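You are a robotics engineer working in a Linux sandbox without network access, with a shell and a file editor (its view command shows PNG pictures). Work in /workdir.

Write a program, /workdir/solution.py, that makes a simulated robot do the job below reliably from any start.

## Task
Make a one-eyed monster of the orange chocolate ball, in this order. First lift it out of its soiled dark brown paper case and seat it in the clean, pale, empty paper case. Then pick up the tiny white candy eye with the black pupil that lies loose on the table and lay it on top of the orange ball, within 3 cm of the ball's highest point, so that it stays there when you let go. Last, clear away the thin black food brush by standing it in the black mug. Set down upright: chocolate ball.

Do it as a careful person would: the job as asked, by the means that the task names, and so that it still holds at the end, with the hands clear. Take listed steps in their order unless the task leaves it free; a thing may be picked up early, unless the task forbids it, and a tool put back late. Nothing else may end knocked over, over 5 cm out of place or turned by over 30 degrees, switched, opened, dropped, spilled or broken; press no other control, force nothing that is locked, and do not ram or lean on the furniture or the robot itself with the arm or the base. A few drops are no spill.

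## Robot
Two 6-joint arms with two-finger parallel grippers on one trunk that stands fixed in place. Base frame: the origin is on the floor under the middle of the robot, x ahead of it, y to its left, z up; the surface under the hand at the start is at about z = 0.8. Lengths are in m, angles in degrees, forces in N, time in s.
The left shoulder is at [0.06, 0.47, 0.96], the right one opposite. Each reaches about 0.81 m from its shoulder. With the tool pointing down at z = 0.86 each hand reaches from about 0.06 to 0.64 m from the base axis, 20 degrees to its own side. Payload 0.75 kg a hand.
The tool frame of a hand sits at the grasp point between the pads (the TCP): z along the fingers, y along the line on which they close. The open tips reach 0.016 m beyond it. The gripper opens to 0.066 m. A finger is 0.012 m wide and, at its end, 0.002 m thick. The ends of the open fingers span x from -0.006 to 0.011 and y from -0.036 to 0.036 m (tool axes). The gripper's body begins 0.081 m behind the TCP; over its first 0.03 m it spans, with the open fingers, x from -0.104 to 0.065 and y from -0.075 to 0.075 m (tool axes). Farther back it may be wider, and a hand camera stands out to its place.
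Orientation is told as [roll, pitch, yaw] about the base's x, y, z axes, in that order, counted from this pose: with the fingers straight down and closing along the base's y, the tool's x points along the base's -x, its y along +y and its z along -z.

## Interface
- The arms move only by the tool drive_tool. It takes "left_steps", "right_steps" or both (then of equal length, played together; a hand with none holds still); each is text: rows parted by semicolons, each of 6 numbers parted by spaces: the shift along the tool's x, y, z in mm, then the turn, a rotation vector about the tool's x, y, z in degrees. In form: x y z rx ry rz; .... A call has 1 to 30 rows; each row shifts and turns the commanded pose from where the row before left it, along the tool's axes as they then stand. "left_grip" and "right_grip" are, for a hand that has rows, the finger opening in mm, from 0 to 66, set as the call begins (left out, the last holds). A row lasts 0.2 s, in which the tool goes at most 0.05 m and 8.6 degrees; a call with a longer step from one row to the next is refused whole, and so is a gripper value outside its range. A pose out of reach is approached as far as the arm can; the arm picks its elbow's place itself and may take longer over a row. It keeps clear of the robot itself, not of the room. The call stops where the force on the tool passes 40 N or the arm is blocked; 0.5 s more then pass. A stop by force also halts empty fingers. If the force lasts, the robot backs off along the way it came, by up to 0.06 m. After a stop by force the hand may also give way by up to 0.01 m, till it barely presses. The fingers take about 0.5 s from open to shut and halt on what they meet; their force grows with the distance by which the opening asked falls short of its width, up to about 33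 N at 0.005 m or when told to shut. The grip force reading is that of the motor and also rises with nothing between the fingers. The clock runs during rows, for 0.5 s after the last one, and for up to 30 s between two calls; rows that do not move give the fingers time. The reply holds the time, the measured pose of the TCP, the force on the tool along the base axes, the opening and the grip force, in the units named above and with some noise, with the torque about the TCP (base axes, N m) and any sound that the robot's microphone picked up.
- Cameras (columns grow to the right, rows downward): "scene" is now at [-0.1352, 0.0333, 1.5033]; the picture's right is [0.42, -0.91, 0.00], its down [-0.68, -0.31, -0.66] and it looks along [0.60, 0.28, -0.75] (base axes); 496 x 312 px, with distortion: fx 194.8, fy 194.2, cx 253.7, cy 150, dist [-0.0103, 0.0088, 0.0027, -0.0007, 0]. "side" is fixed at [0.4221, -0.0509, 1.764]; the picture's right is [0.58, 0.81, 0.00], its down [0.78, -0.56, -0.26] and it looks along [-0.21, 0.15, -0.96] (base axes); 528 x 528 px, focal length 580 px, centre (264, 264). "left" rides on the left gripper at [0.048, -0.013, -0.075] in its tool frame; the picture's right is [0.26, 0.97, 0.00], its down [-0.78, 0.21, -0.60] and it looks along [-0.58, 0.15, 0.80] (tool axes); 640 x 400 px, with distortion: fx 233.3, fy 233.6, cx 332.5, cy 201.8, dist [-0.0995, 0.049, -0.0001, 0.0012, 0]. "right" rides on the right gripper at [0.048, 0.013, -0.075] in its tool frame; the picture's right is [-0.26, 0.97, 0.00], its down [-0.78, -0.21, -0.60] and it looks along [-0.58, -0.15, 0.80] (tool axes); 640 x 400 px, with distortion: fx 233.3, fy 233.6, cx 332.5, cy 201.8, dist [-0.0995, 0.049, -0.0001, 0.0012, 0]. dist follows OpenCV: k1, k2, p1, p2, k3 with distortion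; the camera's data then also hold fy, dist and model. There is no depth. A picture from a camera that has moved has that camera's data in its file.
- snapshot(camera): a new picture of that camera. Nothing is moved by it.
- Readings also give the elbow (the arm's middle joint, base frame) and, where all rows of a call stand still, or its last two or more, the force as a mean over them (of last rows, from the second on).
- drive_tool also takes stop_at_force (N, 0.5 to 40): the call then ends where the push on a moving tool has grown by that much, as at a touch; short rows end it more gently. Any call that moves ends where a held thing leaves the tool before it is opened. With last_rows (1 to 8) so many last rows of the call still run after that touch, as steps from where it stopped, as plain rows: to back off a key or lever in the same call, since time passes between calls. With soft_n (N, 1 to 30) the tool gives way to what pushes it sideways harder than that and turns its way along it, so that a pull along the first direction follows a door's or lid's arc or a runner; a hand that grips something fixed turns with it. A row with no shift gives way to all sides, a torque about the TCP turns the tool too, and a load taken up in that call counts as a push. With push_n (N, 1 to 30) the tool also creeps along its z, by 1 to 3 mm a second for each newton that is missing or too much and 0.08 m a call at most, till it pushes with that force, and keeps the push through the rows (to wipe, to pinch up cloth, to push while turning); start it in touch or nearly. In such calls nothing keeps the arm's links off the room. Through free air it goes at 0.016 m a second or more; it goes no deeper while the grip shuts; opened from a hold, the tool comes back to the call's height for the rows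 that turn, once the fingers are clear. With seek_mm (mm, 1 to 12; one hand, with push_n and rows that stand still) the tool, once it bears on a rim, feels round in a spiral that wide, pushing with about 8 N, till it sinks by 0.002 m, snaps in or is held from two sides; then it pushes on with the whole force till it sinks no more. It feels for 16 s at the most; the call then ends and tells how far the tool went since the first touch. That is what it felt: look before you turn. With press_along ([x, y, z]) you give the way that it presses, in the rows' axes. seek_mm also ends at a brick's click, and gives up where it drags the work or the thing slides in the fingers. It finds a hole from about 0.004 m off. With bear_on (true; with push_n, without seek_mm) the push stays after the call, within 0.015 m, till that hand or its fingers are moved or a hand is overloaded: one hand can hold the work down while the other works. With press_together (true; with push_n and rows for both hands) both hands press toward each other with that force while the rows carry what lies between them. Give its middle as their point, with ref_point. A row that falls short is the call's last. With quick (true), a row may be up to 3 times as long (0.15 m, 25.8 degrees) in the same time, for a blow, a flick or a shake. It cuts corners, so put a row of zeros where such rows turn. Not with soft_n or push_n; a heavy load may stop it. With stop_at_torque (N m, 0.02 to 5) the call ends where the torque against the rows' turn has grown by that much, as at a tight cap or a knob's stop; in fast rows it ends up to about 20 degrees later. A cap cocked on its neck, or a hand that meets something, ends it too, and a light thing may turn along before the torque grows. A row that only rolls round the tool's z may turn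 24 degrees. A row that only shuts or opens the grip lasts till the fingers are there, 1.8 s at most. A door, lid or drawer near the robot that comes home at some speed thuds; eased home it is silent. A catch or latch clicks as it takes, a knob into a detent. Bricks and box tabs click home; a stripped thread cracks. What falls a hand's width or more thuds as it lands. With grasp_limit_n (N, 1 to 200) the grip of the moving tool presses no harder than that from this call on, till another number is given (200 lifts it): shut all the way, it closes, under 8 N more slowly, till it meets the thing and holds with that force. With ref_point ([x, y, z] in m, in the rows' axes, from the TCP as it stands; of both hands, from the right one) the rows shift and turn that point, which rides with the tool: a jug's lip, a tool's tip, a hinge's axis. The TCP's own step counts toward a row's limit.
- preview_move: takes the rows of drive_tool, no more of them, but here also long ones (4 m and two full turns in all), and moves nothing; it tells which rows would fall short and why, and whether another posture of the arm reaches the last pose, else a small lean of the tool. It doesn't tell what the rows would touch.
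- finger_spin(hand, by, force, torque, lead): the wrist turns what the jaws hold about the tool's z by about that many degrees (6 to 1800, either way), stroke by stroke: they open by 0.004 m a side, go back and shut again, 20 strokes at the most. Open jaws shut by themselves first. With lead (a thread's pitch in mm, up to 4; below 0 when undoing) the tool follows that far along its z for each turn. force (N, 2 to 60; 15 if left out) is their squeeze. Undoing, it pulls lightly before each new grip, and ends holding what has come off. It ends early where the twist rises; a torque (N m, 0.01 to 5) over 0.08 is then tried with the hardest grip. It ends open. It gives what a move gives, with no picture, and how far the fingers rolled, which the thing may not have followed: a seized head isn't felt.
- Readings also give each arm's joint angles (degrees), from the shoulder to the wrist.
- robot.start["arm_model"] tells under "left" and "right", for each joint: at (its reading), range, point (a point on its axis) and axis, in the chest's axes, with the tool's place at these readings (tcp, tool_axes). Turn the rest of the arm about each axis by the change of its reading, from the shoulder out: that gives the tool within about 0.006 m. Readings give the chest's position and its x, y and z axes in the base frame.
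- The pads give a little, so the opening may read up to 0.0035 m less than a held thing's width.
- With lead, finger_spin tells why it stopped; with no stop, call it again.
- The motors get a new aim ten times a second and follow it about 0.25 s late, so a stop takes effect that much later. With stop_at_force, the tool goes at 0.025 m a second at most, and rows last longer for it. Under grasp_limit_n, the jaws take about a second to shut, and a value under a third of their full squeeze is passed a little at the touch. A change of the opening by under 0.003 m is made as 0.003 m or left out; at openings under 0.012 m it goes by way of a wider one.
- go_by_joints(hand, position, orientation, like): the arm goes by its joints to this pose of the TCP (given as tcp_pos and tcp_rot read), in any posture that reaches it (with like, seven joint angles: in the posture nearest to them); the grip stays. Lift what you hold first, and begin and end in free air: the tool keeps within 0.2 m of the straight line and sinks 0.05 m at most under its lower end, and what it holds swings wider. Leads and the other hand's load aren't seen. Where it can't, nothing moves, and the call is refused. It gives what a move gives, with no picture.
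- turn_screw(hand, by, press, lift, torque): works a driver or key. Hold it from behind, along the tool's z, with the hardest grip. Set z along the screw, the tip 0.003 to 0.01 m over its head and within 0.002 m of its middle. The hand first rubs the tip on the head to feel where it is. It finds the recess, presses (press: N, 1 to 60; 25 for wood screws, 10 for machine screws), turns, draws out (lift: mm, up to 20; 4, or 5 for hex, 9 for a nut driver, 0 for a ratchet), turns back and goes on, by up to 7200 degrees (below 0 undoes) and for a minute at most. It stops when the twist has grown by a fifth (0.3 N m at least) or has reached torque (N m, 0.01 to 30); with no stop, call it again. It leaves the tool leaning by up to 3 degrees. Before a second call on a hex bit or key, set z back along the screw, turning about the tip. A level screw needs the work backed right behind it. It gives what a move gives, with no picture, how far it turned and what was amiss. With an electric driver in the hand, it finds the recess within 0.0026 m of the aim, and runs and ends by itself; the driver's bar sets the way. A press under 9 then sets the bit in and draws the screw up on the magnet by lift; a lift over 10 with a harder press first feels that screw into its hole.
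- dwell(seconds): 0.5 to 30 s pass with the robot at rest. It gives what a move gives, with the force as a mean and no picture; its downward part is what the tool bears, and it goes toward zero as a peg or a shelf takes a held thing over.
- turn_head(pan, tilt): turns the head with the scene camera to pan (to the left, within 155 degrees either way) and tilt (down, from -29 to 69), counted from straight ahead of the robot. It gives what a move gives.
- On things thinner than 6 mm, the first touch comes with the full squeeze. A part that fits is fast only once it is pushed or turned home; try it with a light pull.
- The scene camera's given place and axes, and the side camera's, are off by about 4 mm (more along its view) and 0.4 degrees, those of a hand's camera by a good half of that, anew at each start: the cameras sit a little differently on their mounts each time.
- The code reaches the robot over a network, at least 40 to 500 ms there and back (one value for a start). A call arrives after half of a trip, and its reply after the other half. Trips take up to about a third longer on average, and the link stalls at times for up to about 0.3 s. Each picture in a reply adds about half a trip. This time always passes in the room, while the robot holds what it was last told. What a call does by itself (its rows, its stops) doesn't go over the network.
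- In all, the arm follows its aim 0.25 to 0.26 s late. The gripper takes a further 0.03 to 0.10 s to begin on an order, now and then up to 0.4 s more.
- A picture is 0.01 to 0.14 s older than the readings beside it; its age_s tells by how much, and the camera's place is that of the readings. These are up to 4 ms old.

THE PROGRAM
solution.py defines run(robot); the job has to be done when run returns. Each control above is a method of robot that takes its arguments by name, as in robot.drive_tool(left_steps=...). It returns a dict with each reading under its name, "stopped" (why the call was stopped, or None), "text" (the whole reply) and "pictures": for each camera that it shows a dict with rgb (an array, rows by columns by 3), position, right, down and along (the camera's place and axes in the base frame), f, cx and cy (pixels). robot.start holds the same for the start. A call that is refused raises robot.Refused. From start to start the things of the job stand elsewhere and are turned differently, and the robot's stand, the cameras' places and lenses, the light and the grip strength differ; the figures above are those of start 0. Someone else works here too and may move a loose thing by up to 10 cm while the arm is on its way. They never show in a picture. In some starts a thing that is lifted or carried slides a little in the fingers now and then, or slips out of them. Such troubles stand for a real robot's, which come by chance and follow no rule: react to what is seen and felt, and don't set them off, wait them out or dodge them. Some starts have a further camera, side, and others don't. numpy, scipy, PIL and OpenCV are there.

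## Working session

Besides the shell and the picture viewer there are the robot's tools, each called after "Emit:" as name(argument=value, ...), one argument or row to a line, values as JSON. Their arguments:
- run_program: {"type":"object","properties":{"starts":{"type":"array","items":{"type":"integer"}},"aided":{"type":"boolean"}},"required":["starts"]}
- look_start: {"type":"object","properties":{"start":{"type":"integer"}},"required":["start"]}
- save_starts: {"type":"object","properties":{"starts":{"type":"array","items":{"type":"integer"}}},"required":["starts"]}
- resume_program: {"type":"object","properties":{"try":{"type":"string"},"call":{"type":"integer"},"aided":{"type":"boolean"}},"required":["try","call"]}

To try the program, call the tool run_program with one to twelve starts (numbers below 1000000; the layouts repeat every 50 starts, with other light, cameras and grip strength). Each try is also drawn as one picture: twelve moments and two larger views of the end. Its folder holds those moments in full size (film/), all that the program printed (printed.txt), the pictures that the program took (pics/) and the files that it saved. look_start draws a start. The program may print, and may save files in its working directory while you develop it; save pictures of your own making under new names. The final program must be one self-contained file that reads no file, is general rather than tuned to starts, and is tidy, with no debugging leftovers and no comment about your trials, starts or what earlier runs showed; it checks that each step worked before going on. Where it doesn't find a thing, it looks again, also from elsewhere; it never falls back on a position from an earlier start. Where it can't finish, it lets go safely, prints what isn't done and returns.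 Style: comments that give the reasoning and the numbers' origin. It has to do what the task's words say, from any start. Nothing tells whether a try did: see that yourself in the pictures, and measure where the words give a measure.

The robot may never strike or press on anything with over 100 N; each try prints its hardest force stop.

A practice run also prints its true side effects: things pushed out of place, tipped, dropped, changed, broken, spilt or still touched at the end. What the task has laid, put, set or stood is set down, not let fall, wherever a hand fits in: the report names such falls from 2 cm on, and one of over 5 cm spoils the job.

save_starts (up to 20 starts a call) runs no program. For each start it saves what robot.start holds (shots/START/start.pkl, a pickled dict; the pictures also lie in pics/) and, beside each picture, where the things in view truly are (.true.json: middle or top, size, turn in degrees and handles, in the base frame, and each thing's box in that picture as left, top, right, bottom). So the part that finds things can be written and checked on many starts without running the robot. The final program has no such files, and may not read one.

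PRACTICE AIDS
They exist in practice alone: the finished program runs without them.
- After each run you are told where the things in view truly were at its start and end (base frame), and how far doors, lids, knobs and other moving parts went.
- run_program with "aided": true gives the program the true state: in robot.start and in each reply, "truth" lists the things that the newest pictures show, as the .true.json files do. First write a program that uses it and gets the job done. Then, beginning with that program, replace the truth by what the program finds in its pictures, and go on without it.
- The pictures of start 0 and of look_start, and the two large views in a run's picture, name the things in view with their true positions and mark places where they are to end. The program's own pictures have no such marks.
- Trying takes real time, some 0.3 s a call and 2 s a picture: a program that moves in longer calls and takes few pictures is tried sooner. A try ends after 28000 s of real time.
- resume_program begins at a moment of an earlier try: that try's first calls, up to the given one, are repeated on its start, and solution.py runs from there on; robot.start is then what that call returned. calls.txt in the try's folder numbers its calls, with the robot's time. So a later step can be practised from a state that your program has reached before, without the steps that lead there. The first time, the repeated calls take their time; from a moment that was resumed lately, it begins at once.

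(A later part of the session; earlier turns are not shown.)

```bash
cd /workdir; ls; wc -l src/*.py; cat dev.sh build.sh
```

```text
allv.py
build.sh
caserows.pkl
common.py
dev.sh
disc.pkl
e1.py
e40.py
e41.py
e42.py
e43.py
e44.py
e45.py
e46.py
e47.py
e48.py
e49.py
e50.py
e51.py
e52.py
e53.py
e54.py
e55.py
e56.py
e57.py
e58.py
e59.py
e60.py
e61.py
e62.py
e63.py
e64.py
ed.py
ev.py
fallen.pkl
fallen2.pkl
feet.pkl
fing.py
fing2.py
fingfit.pkl
handviews.pkl
hv.py
jl.py
lg.py
lib.py
map.npy
mont.py
mugrows.pkl
mugviews.pkl
offl.py
old
pics
plot.py
pm.py
poses.pkl
pv.py
pw.py
rel.pkl
rp.py
rpl.py
runs
shots
sm.py
solution.py
src
start0
t1.py
t10.py
t11.py
t12.py
t13.py
t14.py
t15.py
t16.py
t17.py
t18.py
t19.py
t2.py
t20.py
t21.py
t22.py
t23.py
t24.py
t25.py
t26.py
t27.py
t28.py
t29.py
t3.py
t30.py
t31.py
t32.py
t33.py
t34.py
t35.py
t36.py
t37.py
t38.py
t39.py
t4.py
t40.py
t41.py
t42.py
t43.py
t44.py
t45.py
t46.py
t47.py
t48.py
t49.py
t5.py
t50.py
t51.py
t52.py
t53.py
t54.py
t55.py
t56.py
t6.py
t60.py
t61.py
t62.py
t63.py
t64.py
t65.py
t66.py
t67.py
t68.py
t69.py
t7.py
t70.py
t71.py
t72.py
t73.py
t74.py
t75.py
t76.py
t77.py
t78.py
t79.py
t8.py
t80.py
t81.py
t9.py
tmap.py
vis0.py
x1.py
x2.py
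x3.py
x4.py
x5.py
x6.py
    17 src/a_head.py
   131 src/b_const.py
   123 src/c_view.py
   307 src/d_arm.py
   139 src/e_cal.py
    98 src/f1_ball.py
    74 src/f2_eye.py
   137 src/f3_case.py
   102 src/f4_brush.py
   129 src/g_room.py
   313 src/h_work.py
   533 src/i_job.py
    49 src/z_dev.py
  2152 total
#!/bin/bash
# dev.sh [try call [experiment file]]
cd /workdir; ./build.sh src/z_dev.py $3
[ -n "$1" ] && sed -i "s/^RESUME = None/RESUME = ('$1', $2)/" solution.py
python -c "import ast;ast.parse(open('solution.py').read())"
#!/bin/bash
# usage: build.sh [extra dev files]
cd /workdir
cat $(ls src/[a-y]_*.py src/[a-y][0-9]_*.py | LC_ALL=C sort) > lib.py
[ "$1" = lib ] || cat lib.py "$@" > solution.py
```

```bash
cd /workdir; cat src/i_job.py
```

```text
# ---------------------------------------------------------------- the job

BRUSH_LEAN = np.radians(22)     # in the mug, where it then has 17 mm of play all round
LEANS = np.radians(range(10, 60, 5))    # at more, the gripper's body would meet the table


def ball_cost(lean, tilt):
    """A small lean leaves the hand more room. From 20 degrees on, the ball would tip over."""
    return 0.6 * lean + (tilt / np.radians(12)) ** 2


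def eye_cost(lean, tilt):
    """Beyond a lean of 20 degrees the pads barely reach the eye's rim; it may land a little tilted."""
    return 0.6 * lean + 3 * max(lean - np.radians(20), 0) + (tilt / np.radians(22)) ** 2


def ball_grasp(ball, tool):
    """The tips reach 6.5 mm past the ball's middle; any deeper, they would meet the case's wall."""
    return ball + tool @ [-0.001, 0, 0.0065]


def flat_grasp(base, tool):
    """The tips' lowest corners are level with a flat thing's base, and short of its middle.

    The pads' edges slope up from there, so what they cover 1 mm above the table has its middle
    2.4 mm ahead of the corners at a lean of 10 degrees, and 0.5 mm at 35.
    """
    edge = np.copysign(1, tool[2, 0]) * tool[:, 0]
    return base + TIP_HALF * edge - (0.0032 - 0.0048 * edge[2]) * unit(at_height(edge, 0))


class Job(Worker):
    """The three steps. Each has a check that goes by a fresh picture."""

    def cornered(self, name):
        """No grasp has room. Unless the mug has gone meanwhile, the next may pass closer by things."""
        self.watch_mug()
        self.room.daring = min(self.room.daring + 0.004, 0.012)
        return Trouble("neither hand can take the %s to its place" % name)

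    def plan_transfer(self, name, start, end, grasp, mm, cost, base=-UP):
        """The arm and the two tool axes for taking a thing, whose base faces this way, to end.

        cost is given the hand's lean at start and the thing's tilt at end.
        """
        room, options = self.room, []
        for arm in self.arms:
            picks = [pick for lean in LEANS for pick in room.grasps(arm, start, lean, grasp, mm, [name])]
            puts = [best(room.grasps(arm, end, lean, grasp, mm, [name])) for lean in LEANS]
            options += [(0.8 * min(first, last) + 0.1 * (first + last)
                         - cost(lean_of(pick), tilt_of(put @ pick.T @ base)), arm, pick, put)
                        for first, pick in picks for last, put in puts if min(first, last) > -5]
        if not options:
            raise self.cornered(name)
        merit, arm, pick, put = best(options)
        print("# plan", name, arm.side, np.degrees(lean_of(pick)), merit, round(np.degrees(lean_of(put))), round(np.degrees(tilt_of(put @ pick.T @ base))))  # DEV
        return arm, pick, put

    def inspect(self, arm, name, tip, tool, mm):
        """Measure a thing from where the hand stands off before it goes to tip."""
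        self.hover(arm, stand_off(tip, tool), tool)
        if arm.mm != mm:
            arm.grip(mm)
        place = self.measure(name, arm.look())
        self.watch_mug()
        return place

    def deliver(self, name, go_to, find):
        """Take the held thing to another, and follow if that has been moved meanwhile.

        go_to brings the hand to the noted place and returns the tool axes for it; find gives
        the place that the hand's camera shows there, or None.
        """
        room, hold = self.room, self.hold
        for _ in range(4):
            before = room.at[name]
            tool = go_to(before)
            self.check_hold()
            place = find(before)
            if place is not None and apart(place, before) < MOVED:
                return place, tool
            if place is None:
                place = self.sight(name, self.head_view())
            if place is None:       # the arm may hide it from the head
                self.hover(hold.arm, hold.tip + 0.045 * UP, hold.tool)
                place = self.sight(name, self.head_view())
            if place is None:
                raise room.lose(name)
            room.note(name, place)
        raise room.lose(name)

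    # ------------------------------------------------------------ the ball

    def move_ball(self):
        """Take the ball to the clean case, or, if it lies tilted in there, turn it in its place."""
        room = self.room
        seat = at_height(room.at["clean case"], BALL_Z)
        arm, pick, put = self.plan_transfer("ball", room.at["ball"], seat, ball_grasp, FULL_OPEN,
                                            ball_cost, room.foot)
        if room.seat != "clean case":
            self.inspect(arm, "clean case", ball_grasp(seat, put), put, FULL_OPEN)
        ball = self.inspect(arm, "ball", ball_grasp(room.at["ball"], pick), pick, FULL_OPEN)
        # 20 mm higher the jaws have 4 mm of play, and the ball's size gives its distance to 1 mm.
        arm.slide(ball_grasp(ball, pick) + 0.02 * UP, pick, within=0.0015)
        ball = self.measure("ball", arm.look())
        tip = ball_grasp(ball, pick)
        arm.slide(tip + 0.018 * UP, pick, within=0.001)
        arm.slide(tip, pick, step=0.004, free=False)
        print("# miss", 1000 * (tip - arm.pose()[0]) @ pick)  # DEV
        if np.linalg.norm(tip - arm.pose()[0]) > 0.005:
            raise Trouble("the fingers haven't got round the ball")
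        seat = at_height(room.at["clean case"], BALL_Z)
        held, foot = (ball - arm.pose()[0]) @ pick * [1, 0, 1], room.foot @ pick
        skin = BALL_R * np.vstack([UP, -UP, circle(8), 0.7 * (circle(8) - UP), 0.7 * (circle(8) + UP)]) @ pick
        self.pick_up(arm, "ball", BALL_SQUEEZE, (0.058, 0.0655), held + skin)
        room.seat = None

        def look_at_hand():
            """Note where the ball is between the fingers, for it may slide; the picture without it."""
            view, (tip, tool) = arm.look(), arm.pose()
            shown = self.ball_in_hand(view)
            if shown is not None:
                held[:], arm.load = shown, shown + skin
            view.hide(tip + tool @ held, BALL_R)
            return view

        def go_to(case):
            # The ball is carried low, 14 mm above the rims, so that a slip is a short fall.
            _, tool = best(room.grasps(arm, at_height(case, BALL_Z), lean_of(put), ball_grasp, FULL_OPEN))
            self.hover(arm, at_height(case, BALL_Z + 0.042) - tool @ held, tool)
            return tool

        def find(case):
            rhythm, place = find_pleats(look_at_hand(), case)
            print("# pleats", rhythm, 1000 * (place - case))  # DEV
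            if rhythm < 0.24:       # a rim that the ball half hides has 0.3 or more, wood up to 0.2
                return None
            # Half a rim is good to 3 mm; within that, the earlier look at all of it counts.
            return case if apart(place, case) < 0.003 else place

        seen = True
        if not room.upright:
            seen, foot = self.see_foot(seat + 0.09 * UP, held, foot)
            _, put = best((merit - ball_cost(0, tilt_of(tool @ foot)) - 99 * (merit < -5), tool) for lean in LEANS
                          for merit, tool in room.grasps(arm, seat, lean, ball_grasp, FULL_OPEN))
            print("# foot", foot, np.degrees(lean_of(put)), np.degrees(tilt_of(put @ foot)))  # DEV
        case, put = self.deliver("clean case", go_to, find)
        room.note("clean case", case)
        seat = at_height(case, BALL_Z)
        arm.slide(seat + 0.016 * UP - put @ held, put, step=0.008, within=0.003)
        look_at_hand()
        # Seated, it would take the fingertips 4 mm into the case, where they can wedge in the
        # pleats. So they stop that short, and 2 mm more for what the arm's height may be off.
        if arm.lower(seat + 0.006 * UP - put @ held, put, past=0):
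            arm.lower(arm.pose()[0] + 0.004 * UP, put, past=0)
        self.let_go(seat)
        # Within 15 degrees it drops onto its foot; else it may roll on, but keeps the direction.
        tilt = tilt_of(put @ foot)
        room.upright = seen and tilt < np.radians(15)
        room.foot = rot(max(tilt, FOOT_TILT) * heading(np.arctan2(*(put @ foot)[1::-1]) - np.pi / 2)) @ -UP
        if tilt < np.radians(15):
            room.foot = -UP

    def see_foot(self, place, held, guess):
        """Show the held ball to the other hand: whether its foot was seen, and its way in tool axes."""
        room, arm = self.room, self.hold.arm
        other = self.arms[arm is self.arms[0]]

        def poses(hand, offset):
            """The ways in which a hand can have place at an offset from its tips."""
            points = np.vstack([hand_points(hand.opening), hand.load])
            tools = [attitude(hand.bearing(place) + np.radians(turn), np.radians(lean))
                     for turn in range(-75, 76, 15) for lean in range(20, 111, 10)]
            return [(place - tool @ offset, tool) for tool in tools
                    if room.merit(hand, [(place - tool @ offset, tool)], points) > 0.2]

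        # Each pair of poses in which the hands face each other shows one side of the ball.
        pairs = [(-(seeing[1] @ SIGHT) @ shown[1], shown, seeing) for shown, seeing in
                 itertools.product(poses(arm, held), poses(other, 0.2 * SIGHT + other.lens_place))
                 if shown[1][:, 2] @ seeing[1][:, 2] < 0.2]
        ways = tilts(np.pi, 0.25)[..., 2]
        chance = np.exp(3 * ways @ guess) * np.sinc(np.arccos(ways[:, 2]) / np.pi)    # evens out the grid
        for _ in range(4 if pairs else 0):
            _, side, shown, seeing = best((chance @ (ways @ pair[0] > 0.72), *pair) for pair in pairs)
            self.hover(arm, *shown)
            self.check_hold()
            self.travel(other, other.joints(*seeing))
            view = other.look()
            way, share = fit_ball(view, place - view.place)
            clearness, foot = find_foot(view, view.place + way)
            print("# see foot", np.degrees([np.arccos(side @ guess), lean_of(shown[1]), lean_of(seeing[1])]), share, clearness, np.degrees(tilt_of(foot)))  # DEV
            if share > 0.3 and clearness > 0.25:    # shadows and highlights reach 0.2
                return True, foot @ arm.pose()[1]
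            chance *= np.where(ways @ side > 0.72, 0.1, 1)
        return False, unit(chance @ ways)

    def find_seat(self):
        """See which case the ball is in, if any, after it has been set down or has fallen."""
        room = self.room
        for view in self.views_of(room.at["ball"], 0.18):
            ball = self.measure("ball", view)
            view.hide(ball, BALL_R)
            rhythm, case = find_pleats(view, ball)
            print("# seated", rhythm, 1000 * (case - ball), ball[2])  # DEV
            # The case leaves the ball 4 mm of play. Lace, too, stays under this much rhythm.
            if rhythm > 0.32 and apart(case, ball) < 0.008:
                room.seat = min(CASES, key=lambda name: apart(room.at[name], ball))
                return room.note("ball", ball)
        room.seat, ball = "table", room.at["ball"]
        # On the table it needs 70 mm from a case's axis, so a case that was nearer has been moved.
        if apart(room.at["soiled case"], ball) < 0.07:
            room.at["soiled case"] = at_height(ball + 0.07 * unit(room.at["soiled case"] - ball), CASE_Z)
        if apart(room.at["clean case"], ball) < 0.065:
            raise room.lose("clean case")

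    def ball_is_seated(self):
        if self.room.seat is None:
            self.find_seat()
        return self.room.seat == "clean case" and self.room.upright

    # ------------------------------------------------------------ the eye

    def search_eye(self):
        """Find the eye wherever it has rolled to, and however it lies."""
        room, blots = self.room, []
        hint = at_height(room.lost["eye"], TABLE)
        cases = sorted(CASES, key=lambda case: apart(room.at[case], hint))
        for view in itertools.chain(self.scan(hint), *(self.look_under(case, hint) for case in cases)):
            for score, place in self.find("eye", view)[:1]:
                print("# search eye", [score, 1000 * place])  # DEV
                # A faint sight may be a speck, unless it shows in the same place from elsewhere.
                if score > 0.3 or any(self.find("eye", other, around(place, 0.007))
                                      for other in self.views_of(place, 0.18)):
                    return room.note("eye", place)
            blots += [(score, place, view) for score, place in find_blots(view, around(hint, 0.16))
                      if all(apart(place, knot) > 0.008 for knot in room.knots)
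                      and view.threads(place, 0.012) < 0.03 and place[0] > room.front
                      and not room.covers(place, view, ("mug", "ball") + CASES)]
            print("# blots", [(score, 1000 * place[:2]) for score, place, v in blots if v is view])  # DEV
            if len(agreed(blots)) >= 3:
                self.topple_eye(np.mean([place for _, place, _ in agreed(blots)], 0))
                blots = []
        raise Missing("the eye is nowhere to be seen")

    def nudge(self, stroke, mm, without, shun=np.zeros(3)):
        """Draw the fingertips slowly along the table; False if no hand has room for it.

        stroke gives, for a hand's tool axes, where they begin and end. The jaws are set across shun.
        """
        room, options = self.room, []
        for arm, turn in itertools.product(self.arms, range(-60, 61, 15)):
            tool = attitude(arm.bearing(stroke(np.eye(3))[0]) + np.radians(turn), np.radians(10))
            poses = [(at_height(place, z), tool) for place in stroke(tool) for z in (place[2], SAFE_Z)]
            merit = room.merit(arm, poses, hand_points(mm / 1000), without)
            options.append((merit - 3 * abs(tool[:, 1] @ shun), arm, tool))
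        merit, arm, tool = best(options)
        if merit < -5:
            return False
        first, last = stroke(tool)
        self.hover(arm, at_height(first, SAFE_Z), tool)
        arm.grip(mm, 8)
        arm.slide(first + 0.012 * UP, tool, within=0.002)
        arm.slide(first, tool, step=0.004, within=0.0015)
        arm.slide(last, tool, step=0.004, free=False)
        arm.slide(last + 0.005 * unit(first - last) + 0.01 * UP, tool, step=0.004, free=False)
        arm.rise(0.045)
        return True

    def topple_eye(self, blot):
        """Take a new blot for the eye on its edge, and push it over with a pad, 7 mm up.

        Along its plane it only rolls; the next push then goes across the way that it has rolled.
        """
        room = self.room
        rolled = at_height(blot - room.knots[-1], 0) if room.knots else np.zeros(3)
        room.knots.append(blot)     # if it doesn't move, it is something else
        first, away = at_height(blot, TABLE + 0.007), blot - room.at["ball"]
        if self.nudge(lambda tool: (first, first + np.copysign(0.024, tool[:, 1] @ away) * tool[:, 1]),
                      AJAR, (), unit(rolled) if 0 < np.linalg.norm(rolled) < 0.06 else np.zeros(3)):
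            room.lost["eye"] = blot
            raise Trouble("the eye may have stood on its edge")

    def shift_case(self, name, place, length):
        """Push a case by this length away from a place; in all by 35 mm at most, of the 50 allowed."""
        room, case = self.room, self.room.at[name]
        length = min(length, 0.035 - room.pushed[name])
        if length < 0.005:
            return
        room.pushed[name] += length
        out, moved = unit(at_height(place - case, 0)), room.on_spot(case)
        # The tips pass over the eye; where they meet the rim, the shut fingers are 15 mm thick.
        touch = at_height(case, TABLE + 0.016) + (CASE_R + 0.0075) * out
        if self.nudge(lambda _: (touch + 0.012 * out, touch - length * out), 0, moved + ["eye"]):
            room.at.update({name: room.at[name] - length * out for name in moved})

    def look_under(self, name, hint):
        """Pictures of what a case's rim has hidden on the side toward hint."""
        case = self.room.at[name]
        self.shift_case(name, hint, 0.025)
        yield from self.views_of(at_height(case, TABLE) + 0.035 * unit(at_height(hint - case, 0)), 0.18)

    def place_eye(self):
        room = self.room
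        if "eye" in room.lost:
            self.search_eye()
        eye = at_height(room.at["eye"], TABLE)
        for name in CASES:      # 60 mm from a case's axis the open fingers have room from most sides
            spare = apart(room.at[name], eye) - 2 * room.daring
            if spare < 0.05:
                self.shift_case(name, eye, min(0.062 - spare, 0.025))
        arm, pick, put = self.plan_transfer("eye", eye, room.at["ball"] + BALL_R * UP, flat_grasp, AJAR, eye_cost)
        # Seen from where the eye will be let go, the ball's place shares the arm's errors there.
        ball = self.inspect(arm, "ball", room.at["ball"] + BALL_R * UP, put, AJAR)
        arm.slide(ball + (BALL_R + 0.015) * UP, put)
        self.measure("ball", arm.look())
        eye = at_height(self.inspect(arm, "eye", flat_grasp(eye, pick), pick, AJAR), TABLE)
        arm.slide(flat_grasp(eye, pick) + 0.012 * UP, pick, within=0.0015)
        from_above = arm.look()
        eye = at_height(self.measure("eye", from_above), TABLE)
        for _ in range(6):
            tip = flat_grasp(eye, pick)
            arm.slide(tip + 0.008 * UP, pick, within=0.0015)
            if not arm.lower(tip, pick):
                raise Trouble("the fingers don't meet the table")
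            # The touch tells the table's height as this arm reads it, and so the eye's distance.
            floor = eye[2] + arm.pose()[0][2] - tip[2]
            # Down here the fingers' shadows may blot it out; then the look from above has to do.
            sights = [sight for view in (arm.look(), from_above)
                      for sight in find_eyes(view, around(eye, MOVED), floor + EYE_H, wary=False)[:1]]
            if not sights:
                raise room.lose("eye")
            eye = at_height((sights[0] if sights[0][0] > 0.25 else best(sights))[1], floor)
            miss = (flat_grasp(eye, pick) - arm.pose()[0]) @ pick
            print("# eye miss", 1000 * miss, 1000 * floor, [s[0] for s in sights])  # DEV
            # The more the pads lean, the less they cover; across, the jaws centre the eye by themselves.
            if abs(miss[0]) < 0.0025 * np.cos(lean_of(pick)) ** 2 and abs(miss[1]) < 0.0045:
                break
            arm.rise(0.008)
        else:
            raise Trouble("the fingers don't come down on either side of the eye")
        held = (eye - arm.pose()[0]) @ arm.pose()[1] * [1, 0, 1]
        # The pads give 1.4 mm. A narrower hold is up on the eye's dome, and would soon slip off it.
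        self.pick_up(arm, "eye", EYE_SQUEEZE, (0.0086 - 0.002 * room.whim, 0.012), held[None])

        def release_point(ball, tool):
            # Fingers that touch the ball would rock it as they open, and an eye that falls by 4 mm
            # may tumble off. So they stop between the two; heights are known to about 1 mm.
            return ball + (BALL_R + 0.0018) * UP - tool @ held

        def go_to(ball):
            _, tool = best(room.grasps(arm, ball + BALL_R * UP, lean_of(put), flat_grasp, AJAR))
            self.carry_low(arm, release_point(ball, tool) + 0.003 * UP, tool)
            return tool

        ball, put = self.deliver("ball", go_to, lambda _: self.sight("ball", arm.look()))
        room.note("ball", ball)
        tip = release_point(ball, put)
        for attempt in range(4):
            touched = arm.lower(tip, put, past=0)
            here = arm.pose()[0]
            print("# over ball", 1000 * (here - tip), touched)  # DEV
            if touched:
                tip = at_height(tip, here[2] + 0.001)
            elif apart(here, tip) < 0.002 + 0.0007 * attempt and here[2] > tip[2] - 0.001:
                break
        self.check_hold()
        self.let_go(ball + (BALL_R + EYE_H) * UP)

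    def carry_low(self, arm, tip, tool):
        """Carry the eye along the table, round what is in the way, and up only next to the ball.

        Only the last 4 mm of the fingers hold it. Should it slip out, it drops flat from down
        there, whereas from higher up it would tumble and roll away.
        """
        room, (here, now) = self.room, arm.pose()
        points, turn = np.vstack([hand_points(arm.opening), arm.load]), rotvec(tool @ now.T)
        start = at_height(here, max(self.hold.tip[2], TABLE + 0.002) + 0.012)   # 5 mm over the brush
        routes = []
        for aside, bow in itertools.product(0.065 * circle(12), (0, 0.04, -0.04, 0.08, -0.08)):
            way = at_height(tip + aside, start[2]) - start
            parts = np.linspace(0, 1, int(np.hypot(np.linalg.norm(way), 2.2 * bow) / 0.02) + 2)
            across = bow * unit(np.cross(UP, way))
            routes.append([(start + part * way + np.sin(np.pi * part) * across, rot(turn * part) @ now)
                           for part in parts]
                          + [(tip + share * aside + z * UP, tool)
                             for share, z in ((1, -0.025), (0.95, 0.007), (0.5, 0.013), (0, 0.009), (0, 0.002))])
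        for route in sorted(routes, key=len):
            if all(place[0] >= min(room.front + 0.03, start[0]) and room.clearance(place, axes, points) > 0.002
                   for place, axes in route[:-1]):
                path = [arm.joints(*pose) for pose in route]
                if all(q is not None for q in path):
                    print("# low route", len(path))  # DEV
                    return arm.follow(path)
        self.hover(arm, tip + 0.012 * UP, tool)

    def eye_is_on_ball(self):
        """Look at the ball's top if the eye was put there, or slipped out near it."""
        room = self.room
        if apart(room.lost.get("eye", room.at.get("eye")), room.at["ball"]) > (0.07 if "eye" in room.lost else 0.026):
            return False
        for view in itertools.islice(self.views_of(room.at["ball"], 0.2), 3):
            clearness, place = eye_on_ball(view, self.measure("ball", view))
            print("# eye on ball", clearness, 1000 * (place - room.at["ball"]))  # DEV
            if clearness > 0.13:
                room.note("eye", place)
                return True
        if "eye" in room.at:
            room.lose("eye")
        return False

    # ------------------------------------------------------------ the brush

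    def plan_standing(self, arm, ends, mug):
        """(merit, tip, tool) at which a brush, given by its ends in the hand, stands in the mug."""
        way = unit(ends[1] - ends[0])
        pitch = np.arctan2(way[0], way[2])
        points, options = hand_points(AJAR / 1000), []
        for turn in range(-180, 180, 15):
            # Leaning from the hand, the brush tips out of the jaws and onto the rim by itself.
            tool = attitude(arm.bearing(mug) + np.radians(turn), pitch - np.sign(pitch) * BRUSH_LEAN)
            down = tool @ way
            foot = at_height(mug + down * (MUG_Z - MUG_FLOOR) / 2 / -down[2], MUG_FLOOR)
            tip = foot - tool @ ends[1]
            poses = [(tip, tool), (tip + 0.115 * UP, tool), (stand_off(tip, tool), tool)]
            options.append((self.room.merit(arm, poses, points, ["brush"]) - abs(turn) / 500, tip, tool))
        return best(options)

    def stow_brush(self):
        room, options = self.room, []
        for view in itertools.islice(self.views_of(room.at["mug"], 0.25), 1):
            self.measure("mug", view)
        mug = room.at["mug"]

        def grasp(ends, tool, along=BRUSH_GRIP):
            return flat_grasp(at_height(ends[0] + along * unit(ends[1] - ends[0]), TABLE), tool)

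        # The hand may face along the brush or against it. The bristles belong on top (order 1).
        for arm, order, facing, lean in itertools.product(self.arms, (1, -1), (1, -1), range(0, 50, 10)):
            ends = room.at["brush"][::order]
            way = facing * (ends[1] - ends[0])
            pick = attitude(np.arctan2(way[1], way[0]), np.radians(facing * lean))
            tip = grasp(ends, pick)
            poses = approach(tip, pick) + [(stand_off(grasp(ends, pick, 0.015), pick), pick)]
            merit = room.merit(arm, poses, hand_points(AJAR / 1000), ["brush"])
            if merit > -5:
                merit = min(merit, self.plan_standing(arm, (ends - tip) @ pick, room.at["mug"])[0])
                options.append((merit + 0.3 * order + 0.05 * facing - abs(lean - 20) / 200, arm, order, pick, facing, lean))
        if not options or best(options)[0] < -5:
            raise self.cornered("brush")
        merit, arm, order, pick, facing, lean = best(options)
        print("# plan brush", arm.side, merit, order, facing, lean)  # DEV

        # The look is aimed nearer to the end than the grasp, so that no finger hides that end.
        ends = self.inspect(arm, "brush", grasp(room.at["brush"][::order], pick, 0.015), pick, AJAR)[::order]
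        arm.slide(grasp(ends, pick) + 0.012 * UP, pick, within=0.002)
        shift = brush_nearby(arm.look(), ends[0] + BRUSH_GRIP * unit(ends[1] - ends[0]), unit(ends[1] - ends[0]))
        if shift is None:
            raise room.lose("brush")
        ends = ends + shift
        if not arm.lower(grasp(ends, pick), pick):
            raise Trouble("the fingers don't meet the table")
        ends = (ends - grasp(ends, pick)) @ pick
        arm.look()  # DEV
        self.pick_up(arm, "brush", BRUSH_SQUEEZE, (0.002, 0.008), np.linspace(*ends, 12))
        merit, tip, put = self.plan_standing(arm, ends, mug)
        print("# plan standing", merit)  # DEV
        if merit < -5:
            raise Trouble("this hand can't stand the brush in the mug")
        self.hover(arm, tip + 0.115 * UP, put)
        self.check_hold()
        self.watch_mug()
        arm.slide(tip + 0.015 * UP, put)
        self.check_hold()
        arm.lower(tip, put)
        self.watch_mug()
        self.let_go(mug + 0.04 * UP, "standing brush")

    def brush_is_in_mug(self):
        room = self.room
        if "standing brush" not in room.at:
            return False
        for view in self.views_of(room.at["mug"], 0.22):
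            dark = standing_brush(view, self.measure("mug", view))
            print("# brush in mug", dark)  # DEV
            if dark > 0.31:     # the brush is 0.4 to 0.7 darker, the edge of a shadow up to a quarter
                return True
        del room.at["standing brush"]
        room.lost["brush"] = room.at["mug"]
        raise Trouble("the brush doesn't show in the mug")

    # ------------------------------------------------------------ all of it

    def achieve(self, step, check, needs=(), attempts=16):
        """Try a step until its check passes; needs names the things whose places it goes by."""
        self.room.daring = 0.0
        for attempt in range(attempts + 1):
            self.room.whim = min(0.12 * max(attempt - 1, 0), 0.4)
            try:
                if self.troubled:
                    self.recover()
                    self.troubled = False
                for name in needs:
                    if name in self.room.lost:
                        self.search(name)
                if check():
                    return True
                if attempt < attempts:
                    step()
            except (Trouble, self.robot.Refused, ValueError) as trouble:    # the last from a failed fit
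                print("Trouble:", trouble)
                self.troubled = True
            except Missing as missing:
                print("Giving up:", missing)
                break
        return False


def run(robot):
    job = Job(robot)
    steps = {"seating the ball in the clean case": (job.move_ball, job.ball_is_seated, ("mug", "ball", "clean case")),
             "laying the eye on the ball": (job.place_eye, job.eye_is_on_ball, ("mug", "ball")),
             "standing the brush in the mug": (job.stow_brush, job.brush_is_in_mug, ("mug", "brush"))}
    undone = list(steps)
    if job.achieve(job.survey, lambda: job.surveyed, attempts=3):
        while undone and job.achieve(*steps[undone[0]]):
            del undone[0]
    # The eye lies loose on a ball that may rock, so it gets one more look when all else is over.
    if not undone and not job.achieve(*steps["laying the eye on the ball"]):
        undone = ["laying the eye on the ball"]
    if not job.achieve(job.recover, job.hands_are_clear, attempts=3):
        undone.append("getting the hands clear")
    print("Not done: " + "; ".join(undone) if undone else "All done.")
    robot.snapshot(camera="scene")  # DEV
```

```bash
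cd /workdir; cat src/h_work.py
```

```text
# ---------------------------------------------------------------- moving, looking and holding

# Fingertip poses of the left hand (x, y, z, yaw, lean in degrees) from which its camera covers
# its half of the zone; the right hand's are mirrored. They differ enough to tell the joints'
# errors apart, and keep 65 mm above the mug, since the arm isn't calibrated yet.
SURVEY = [(0.30, 0.35, 1.00, 0, -12), (0.28, 0.15, 0.99, -20, -15), (0.35, 0.15, 1.00, 5, -6),
          (0.41, 0.21, 0.98, -20, 0), (0.42, 0.13, 0.97, -50, 25), (0.36, 0.27, 0.96, 10, 25),
          (0.46, 0.35, 0.97, -65, 5)]
PARK = (0.30, 0.45, 1.05, 0, 0)
MIRROR_Y = 0.05     # the middle of the things

SIGHT = unit(np.array([-0.12, 0, 0.99]))    # from a hand's camera through the band that its fingers leave free

FINDERS = {"mug": find_mugs, "ball": find_balls, "clean case": find_cases, "eye": find_eyes,
           "brush": find_brushes}

# What a hand holds, and the pose and the openings (held, in m, and open, in mm) of its grasp.
Hold = collections.namedtuple("Hold", "arm name place tip tool width mm")


def agreed(sights):
    """Of (score, place, view), the group on one spot with the highest sum, the clearest last.

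    What merely looks like a thing from one side isn't seen there from the others.
    """
    groups = [[sight for sight in sights if apart(middle_of(sight[1]), middle_of(place)) < MOVED]
              for _, place, _ in sights]
    group = max(groups, key=lambda group: sum(sight[0] for sight in group), default=[])
    return sorted(group, key=lambda sight: sight[0])


def posture(arm, x, y, z, yaw, lean):
    return arm.joints(np.array([x, MIRROR_Y + arm.sign * (y - MIRROR_Y), z]),
                      attitude(np.radians(arm.sign * yaw), np.radians(lean)))


def parked(arm):
    return np.abs(posture(arm, *PARK) - arm.q).max() < np.radians(5)


class Worker:
    """Both arms and the head, with what they know of the room."""

    def __init__(self, robot):
        self.robot, self.room, self.hold = robot, Room(), None
        self.surveyed = self.troubled = False
        self.arms = [Arm(robot, "right"), Arm(robot, "left")]
        self.head_shift = np.zeros(3)       # the head camera's true place less its stated one

    # ------------------------------------------------------------ getting about

    def travel(self, arm, goal):
        """Go by the joints, 35 mm a row, with the arm raised at the shoulder no more than needed."""
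        points = np.vstack([hand_points(arm.opening), arm.load])

        def gap(q):
            return self.room.clearance(*arm.pose(q), points)

        if gap(goal) < -0.005 - self.room.daring:
            raise Trouble("there is no room for the %s hand" % arm.side)
        # Off the table, and out of a case or the mug, the only way is up.
        lift = [arm.q]
        for floor in (TABLE + 0.018, TABLE + 0.06, SAFE_Z):
            while len(lift) < 16 and (gap(lift[-1]) < 0 or arm.pose(lift[-1])[0][2] < floor):
                lift.append(arm.upward(0.01 * len(lift))[-1])
            start = lift[-1]
            enough = min(0.02, gap(start), gap(goal)) - 0.002
            # A load is kept low, so that a slip is a short fall; else the way leads over anything.
            lowest = min(arm.pose(start)[0][2], arm.pose(goal)[0][2]) if self.hold else SAFE_Z
            for height in np.arange(lowest, 1.2, 0.012):
                marks = np.array([start] + [arm.raised(q, height) for q in np.linspace(start, goal, 7)] + [goal])
                gone = np.r_[0, np.cumsum(np.abs(np.diff(marks, axis=0) * LEVERS).max(1))]
                stops = np.linspace(0, gone[-1], int(gone[-1] / 0.035) + 2)[1:]
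                path = np.column_stack([np.interp(stops, gone, joint) for joint in marks.T])
                if all(arm.leeway(q) > -np.radians(3.5) and gap(q) >= enough for q in path):
                    return arm.follow(lift[1:] + list(path))
        raise Trouble("the %s arm finds no free way" % arm.side)

    def park(self, arm):
        if not parked(arm):
            self.travel(arm, posture(arm, *PARK))

    def hands_are_clear(self):
        return not self.hold and all(map(parked, self.arms))

    def hover(self, arm, tip, tool):
        """Bring one hand to a pose in free air, with the other out of its way."""
        self.park(self.arms[arm is self.arms[0]])
        goal = arm.joints(tip, tool)
        if goal is None:
            raise Trouble("the %s arm doesn't reach" % arm.side)
        self.travel(arm, goal)

    # ------------------------------------------------------------ looking

    def survey(self):
        """Calibrate on a round of pictures of the table, and find the things in them."""
        room, views = self.room, []
        for arm in self.arms:
            arm.jump(posture(arm, *PARK))
        for arm in self.arms:
            own = []
            for pose in SURVEY:
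                self.travel(arm, posture(arm, *pose))
                own.append(arm.look())
            self.park(arm)
            calibrate_mount(arm, own)
            views += own
        calibrate_joints(self.arms, views)
        self.robot.turn_head(pan=5, tilt=52)
        head = self.head_view()
        room.front, room.seat = table_front(head), "soiled case"
        for name in FINDERS:
            room.lost[name] = np.array([0.36, MIRROR_Y, TABLE])
            for _, place, view in agreed([(*sight, view) for view in views for sight in self.find(name, view)]):
                self.note(name, place, view)
            print("# found", name, 1000 * room.at.get(name, UP).ravel())  # DEV
        room.knots = [place for view in views for _, place in find_blots(view)]
        shifts = [room.at[name] - place for name in ("ball", "clean case", "mug") if name in room.at
                  for _, place in self.find(name, head, around(room.at[name], 0.03))[:1]]
        self.head_shift = np.median(shifts, 0) * [1, 1, 0] if shifts else np.zeros(3)
        self.surveyed = True
        print("# head", 1000 * np.array(shifts).ravel(), room.front)  # DEV

    def find(self, name, view, zone=ZONE):
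        """A finder's sights, less those beyond the table's edge and those on other things."""
        others = {"mug": (), "clean case": ("mug", "soiled case"),
                  "eye": ("mug", "ball") + CASES}.get(name, ("mug",))
        return [(score, place) for score, place in FINDERS[name](view, zone)
                if middle_of(place)[0] > self.room.front - 0.012
                and not self.room.covers(middle_of(place), view, others)]

    def note(self, name, place, view):
        self.room.note(name, place)
        if name == "mug":
            self.room.handle &= handle_places(place, view)

    def head_view(self):
        view = View(self.robot.snapshot(camera="scene")["pictures"]["scene"])
        view.place += self.head_shift
        for arm in self.arms:
            arm.mask_links(view)
        return view

    def sight(self, name, view):
        """Where a view shows a thing that may have been moved by 10 cm, or None."""
        before = self.room.at[name]
        places = [place for _, place in self.find(name, view, around(middle_of(before), 0.14))]
        if name in ("ball", "eye", "clean case") and not places:
            places = [place for _, place in FINDERS[name](view, around(before, MOVED), wary=False)]
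        if name == "brush" and not places and any(      # with neither end in sight it can't be traced
                brush_nearby(view, first + BRUSH_GRIP * unit(last - first), unit(last - first)) is not None
                for first, last in (before, before[::-1])):
            places = [before]
        print("# sight", name, [1000 * (place - before).ravel() for place in places])  # DEV
        # A part of the brush doesn't always tell which end is which.
        either_way = places + [place[::-1] for place in places if name == "brush"]
        return ([place for place in either_way if apart(place, before) < MOVED] + places + [None])[0]

    def measure(self, name, view):
        """Note where a view shows a thing that should be in it. If it has moved, plans are void."""
        before, place = self.room.at[name], self.sight(name, view)
        if place is None:
            raise self.room.lose(name)
        self.note(name, place, view)
        if apart(place, before) > MOVED:
            raise Trouble("the %s has moved" % name)
        return place

    def watch_mug(self):
        """The mug is tall enough to be in a hand's way, so the head checks on it where it can."""
        view, mug = self.head_view(), self.room.at["mug"]
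        place, contrast = self.sight("mug", view), mug_contrast(view, mug)
        print("# mug contrast", contrast)  # DEV
        # In place its foot has a contrast of 0.7 or more, 40 mm off one of 0.5 or less.
        if contrast < 0.55 or (place is not None and 2 * MOVED < apart(place, mug) and not contrast > 0.7):
            self.room.note("mug", mug if place is None else place)
            raise self.room.lose("mug")

    def view_of(self, spot, distance=0.25, yaw=None):
        """A picture with a spot in the band that the fingers leave free, 7 degrees off their line.

        It is taken from about that yaw, else from the side of a shoulder; None if no hand can.
        """
        options = []
        for arm, lean, turn in itertools.product([self.hold.arm] if self.hold else self.arms,
                                                 (10, 25, 40), (0, -30, 30)):
            facing = arm.bearing(spot) if yaw is None else np.radians(yaw)
            tool = attitude(facing + np.radians(turn), np.radians(lean))
            tip = spot - tool @ (distance * SIGHT + arm.lens_place)
            merit = self.room.merit(arm, [(tip, tool)], np.vstack([hand_points(0.066), arm.load]))
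            options.append((merit - lean / 100 - abs(turn) / 500 - apart(tip, arm.pose()[0]) / 3,
                            arm, tip, tool))
        merit, arm, tip, tool = best(options)
        if merit < -5:
            return None
        self.hover(arm, tip, tool)
        return arm.look()

    def views_of(self, spot, distance):
        """Pictures of a spot from several sides, each taken only when it is asked for."""
        return filter(None, (self.view_of(spot, distance, yaw) for yaw in (None, 0, 110, -110)))

    def scan(self, hint):
        """Pictures of a place, and then outward from it over all of the zone."""
        yield from self.views_of(hint, 0.22)
        # The free band covers 0.12 by 0.3 m of the table; each place comes into several pictures.
        spots = level_grid(np.add(ZONE, [0.04, 0, 0.06, 0]), hint[2], 0.08)[:, ::2].reshape(-1, 3)
        yield from filter(None, map(self.view_of, sorted(spots, key=lambda spot: apart(spot, hint))))

    def search(self, name):
        for view in self.scan(at_height(self.room.lost[name], MUG_Z if name == "mug" else TABLE)):
            for score, place in self.find(name, view):
                print("# search", name, score, 1000 * place.ravel())  # DEV
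                return self.note(name, place, view)
        raise Missing("the %s is nowhere to be seen" % name)

    # ------------------------------------------------------------ holding

    def pick_up(self, arm, name, newtons, widths, load):
        """Shut the open jaws on a thing; load is its outline, from the tips in tool axes."""
        mm = arm.mm
        arm.grip(0, newtons)
        if arm.opening > widths[1]:     # their friction on the table may have stalled them
            arm.grip(0, newtons + 12)
        print("# grip", name, arm.opening, arm.squeeze)  # DEV
        if not widths[0] < arm.opening < widths[1]:
            arm.grip(mm)
            arm.rise(0.045)
            raise self.room.lose(name)
        self.hold = Hold(arm, name, self.room.at.pop(name), *arm.pose(), arm.opening, mm)
        arm.load = load

    def still_held(self):
        return self.hold.arm.opening > 0.6 * self.hold.width

    def check_hold(self):
        if not self.still_held():
            raise Trouble("the %s has slipped out" % self.hold.name)

    def ball_in_hand(self, view):
        """Where a hand's picture shows the ball between the fingers, in tool axes; else None."""
        tip, tool = view.arm.pose()
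        way, share = fit_ball(view, tip - 0.005 * tool[:, 2] - view.place)
        held = (view.place + way - tip) @ tool
        print("# in hand", 1000 * held, view.opening, share)  # DEV
        return held if share > 0.3 and np.linalg.norm(held) < 0.02 else None

    def let_go(self, place, name=None):
        """Open the jaws, note where (and as what) the thing should now be, and draw the hand back."""
        hold, arm = self.hold, self.hold.arm
        for _ in range(3):
            tip = arm.pose()[0]
            arm.grip(hold.mm)
            if arm.opening > hold.mm / 1000 - 0.0018:
                self.hold, arm.load = None, np.empty((0, 3))
                if place is not None:
                    self.room.note(name or hold.name, place)
                arm.rise(0.045)
                if hold.name != "ball" or self.ball_in_hand(arm.look()) is None:
                    return
                arm.slide(tip, step=0.006, free=False)      # its case is wedged on the fingers
            # Higher up there is more room. The gripper may also have left out a change of under
            # 3 mm; a firmer grip makes the change larger.
            self.hold = hold
            arm.grip(0, BALL_SQUEEZE + 8)
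            arm.rise(0.004)
        raise Trouble("the fingers don't come free")

    def put_back(self):
        """Set the held thing down where it was taken, or next to there if that place is taken."""
        hold, arm = self.hold, self.hold.arm
        points = np.vstack([hand_points(hold.mm / 1000), arm.load])
        points = points[(hold.tip + points @ hold.tool.T)[:, 2] > TABLE + 0.012]
        own = [name for name in self.room.on_spot(hold.place) if "case" in name and hold.name == "ball"]
        for shift in np.vstack([np.zeros(3), 0.05 * circle(8), 0.09 * circle(12)]):
            tip = hold.tip + shift
            poses = [(tip, hold.tool), (tip + 0.045 * UP, hold.tool)]
            on_table = np.min(hold.place[..., 0]) + shift[0] > self.room.front + 0.02 * shift.any()
            if on_table and self.room.merit(arm, poses, points, () if shift.any() else own) > -5:
                break
        if apart(arm.pose()[0], tip) > 0.005:
            # Up first: the load may be down in a case that is no longer counted on.
            arm.rise(max(tip[2] + 0.045 - arm.pose()[0][2], 0))
            self.hover(arm, tip + 0.045 * UP, hold.tool)
        self.check_hold()
        arm.lower(tip + 0.004 * UP, hold.tool, 0.016)    # it may have slid down in the fingers
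        if hold.name == "ball":     # at full depth the fingers would jam in a case as they open
            arm.lower(arm.pose()[0] + 0.004 * UP, hold.tool, past=0)
        self.let_go(hold.place + shift)

    def recover(self):
        """After trouble: put back what is held, and get both hands clear."""
        if self.hold:
            arm = self.hold.arm
            arm.send([arm.aim] * 3)     # time for the jaws to shut if they are empty
            if self.still_held():
                self.put_back()
            else:
                name, tip = self.hold.name, arm.pose()[0]
                # The hand has gone on by some 50 mm since the thing fell.
                back = self.hold.tip - tip
                self.room.lost[name] = tip + back * 0.05 / max(np.linalg.norm(back), 0.05)
                if name == "ball":
                    self.room.foot, self.room.upright = -UP, False
                self.let_go(None)
        for arm in self.arms:
            if arm.pose()[0][2] < TABLE + 0.04:
                arm.rise(0.045)
            self.park(arm)
            arm.jump(posture(arm, *PARK))
```

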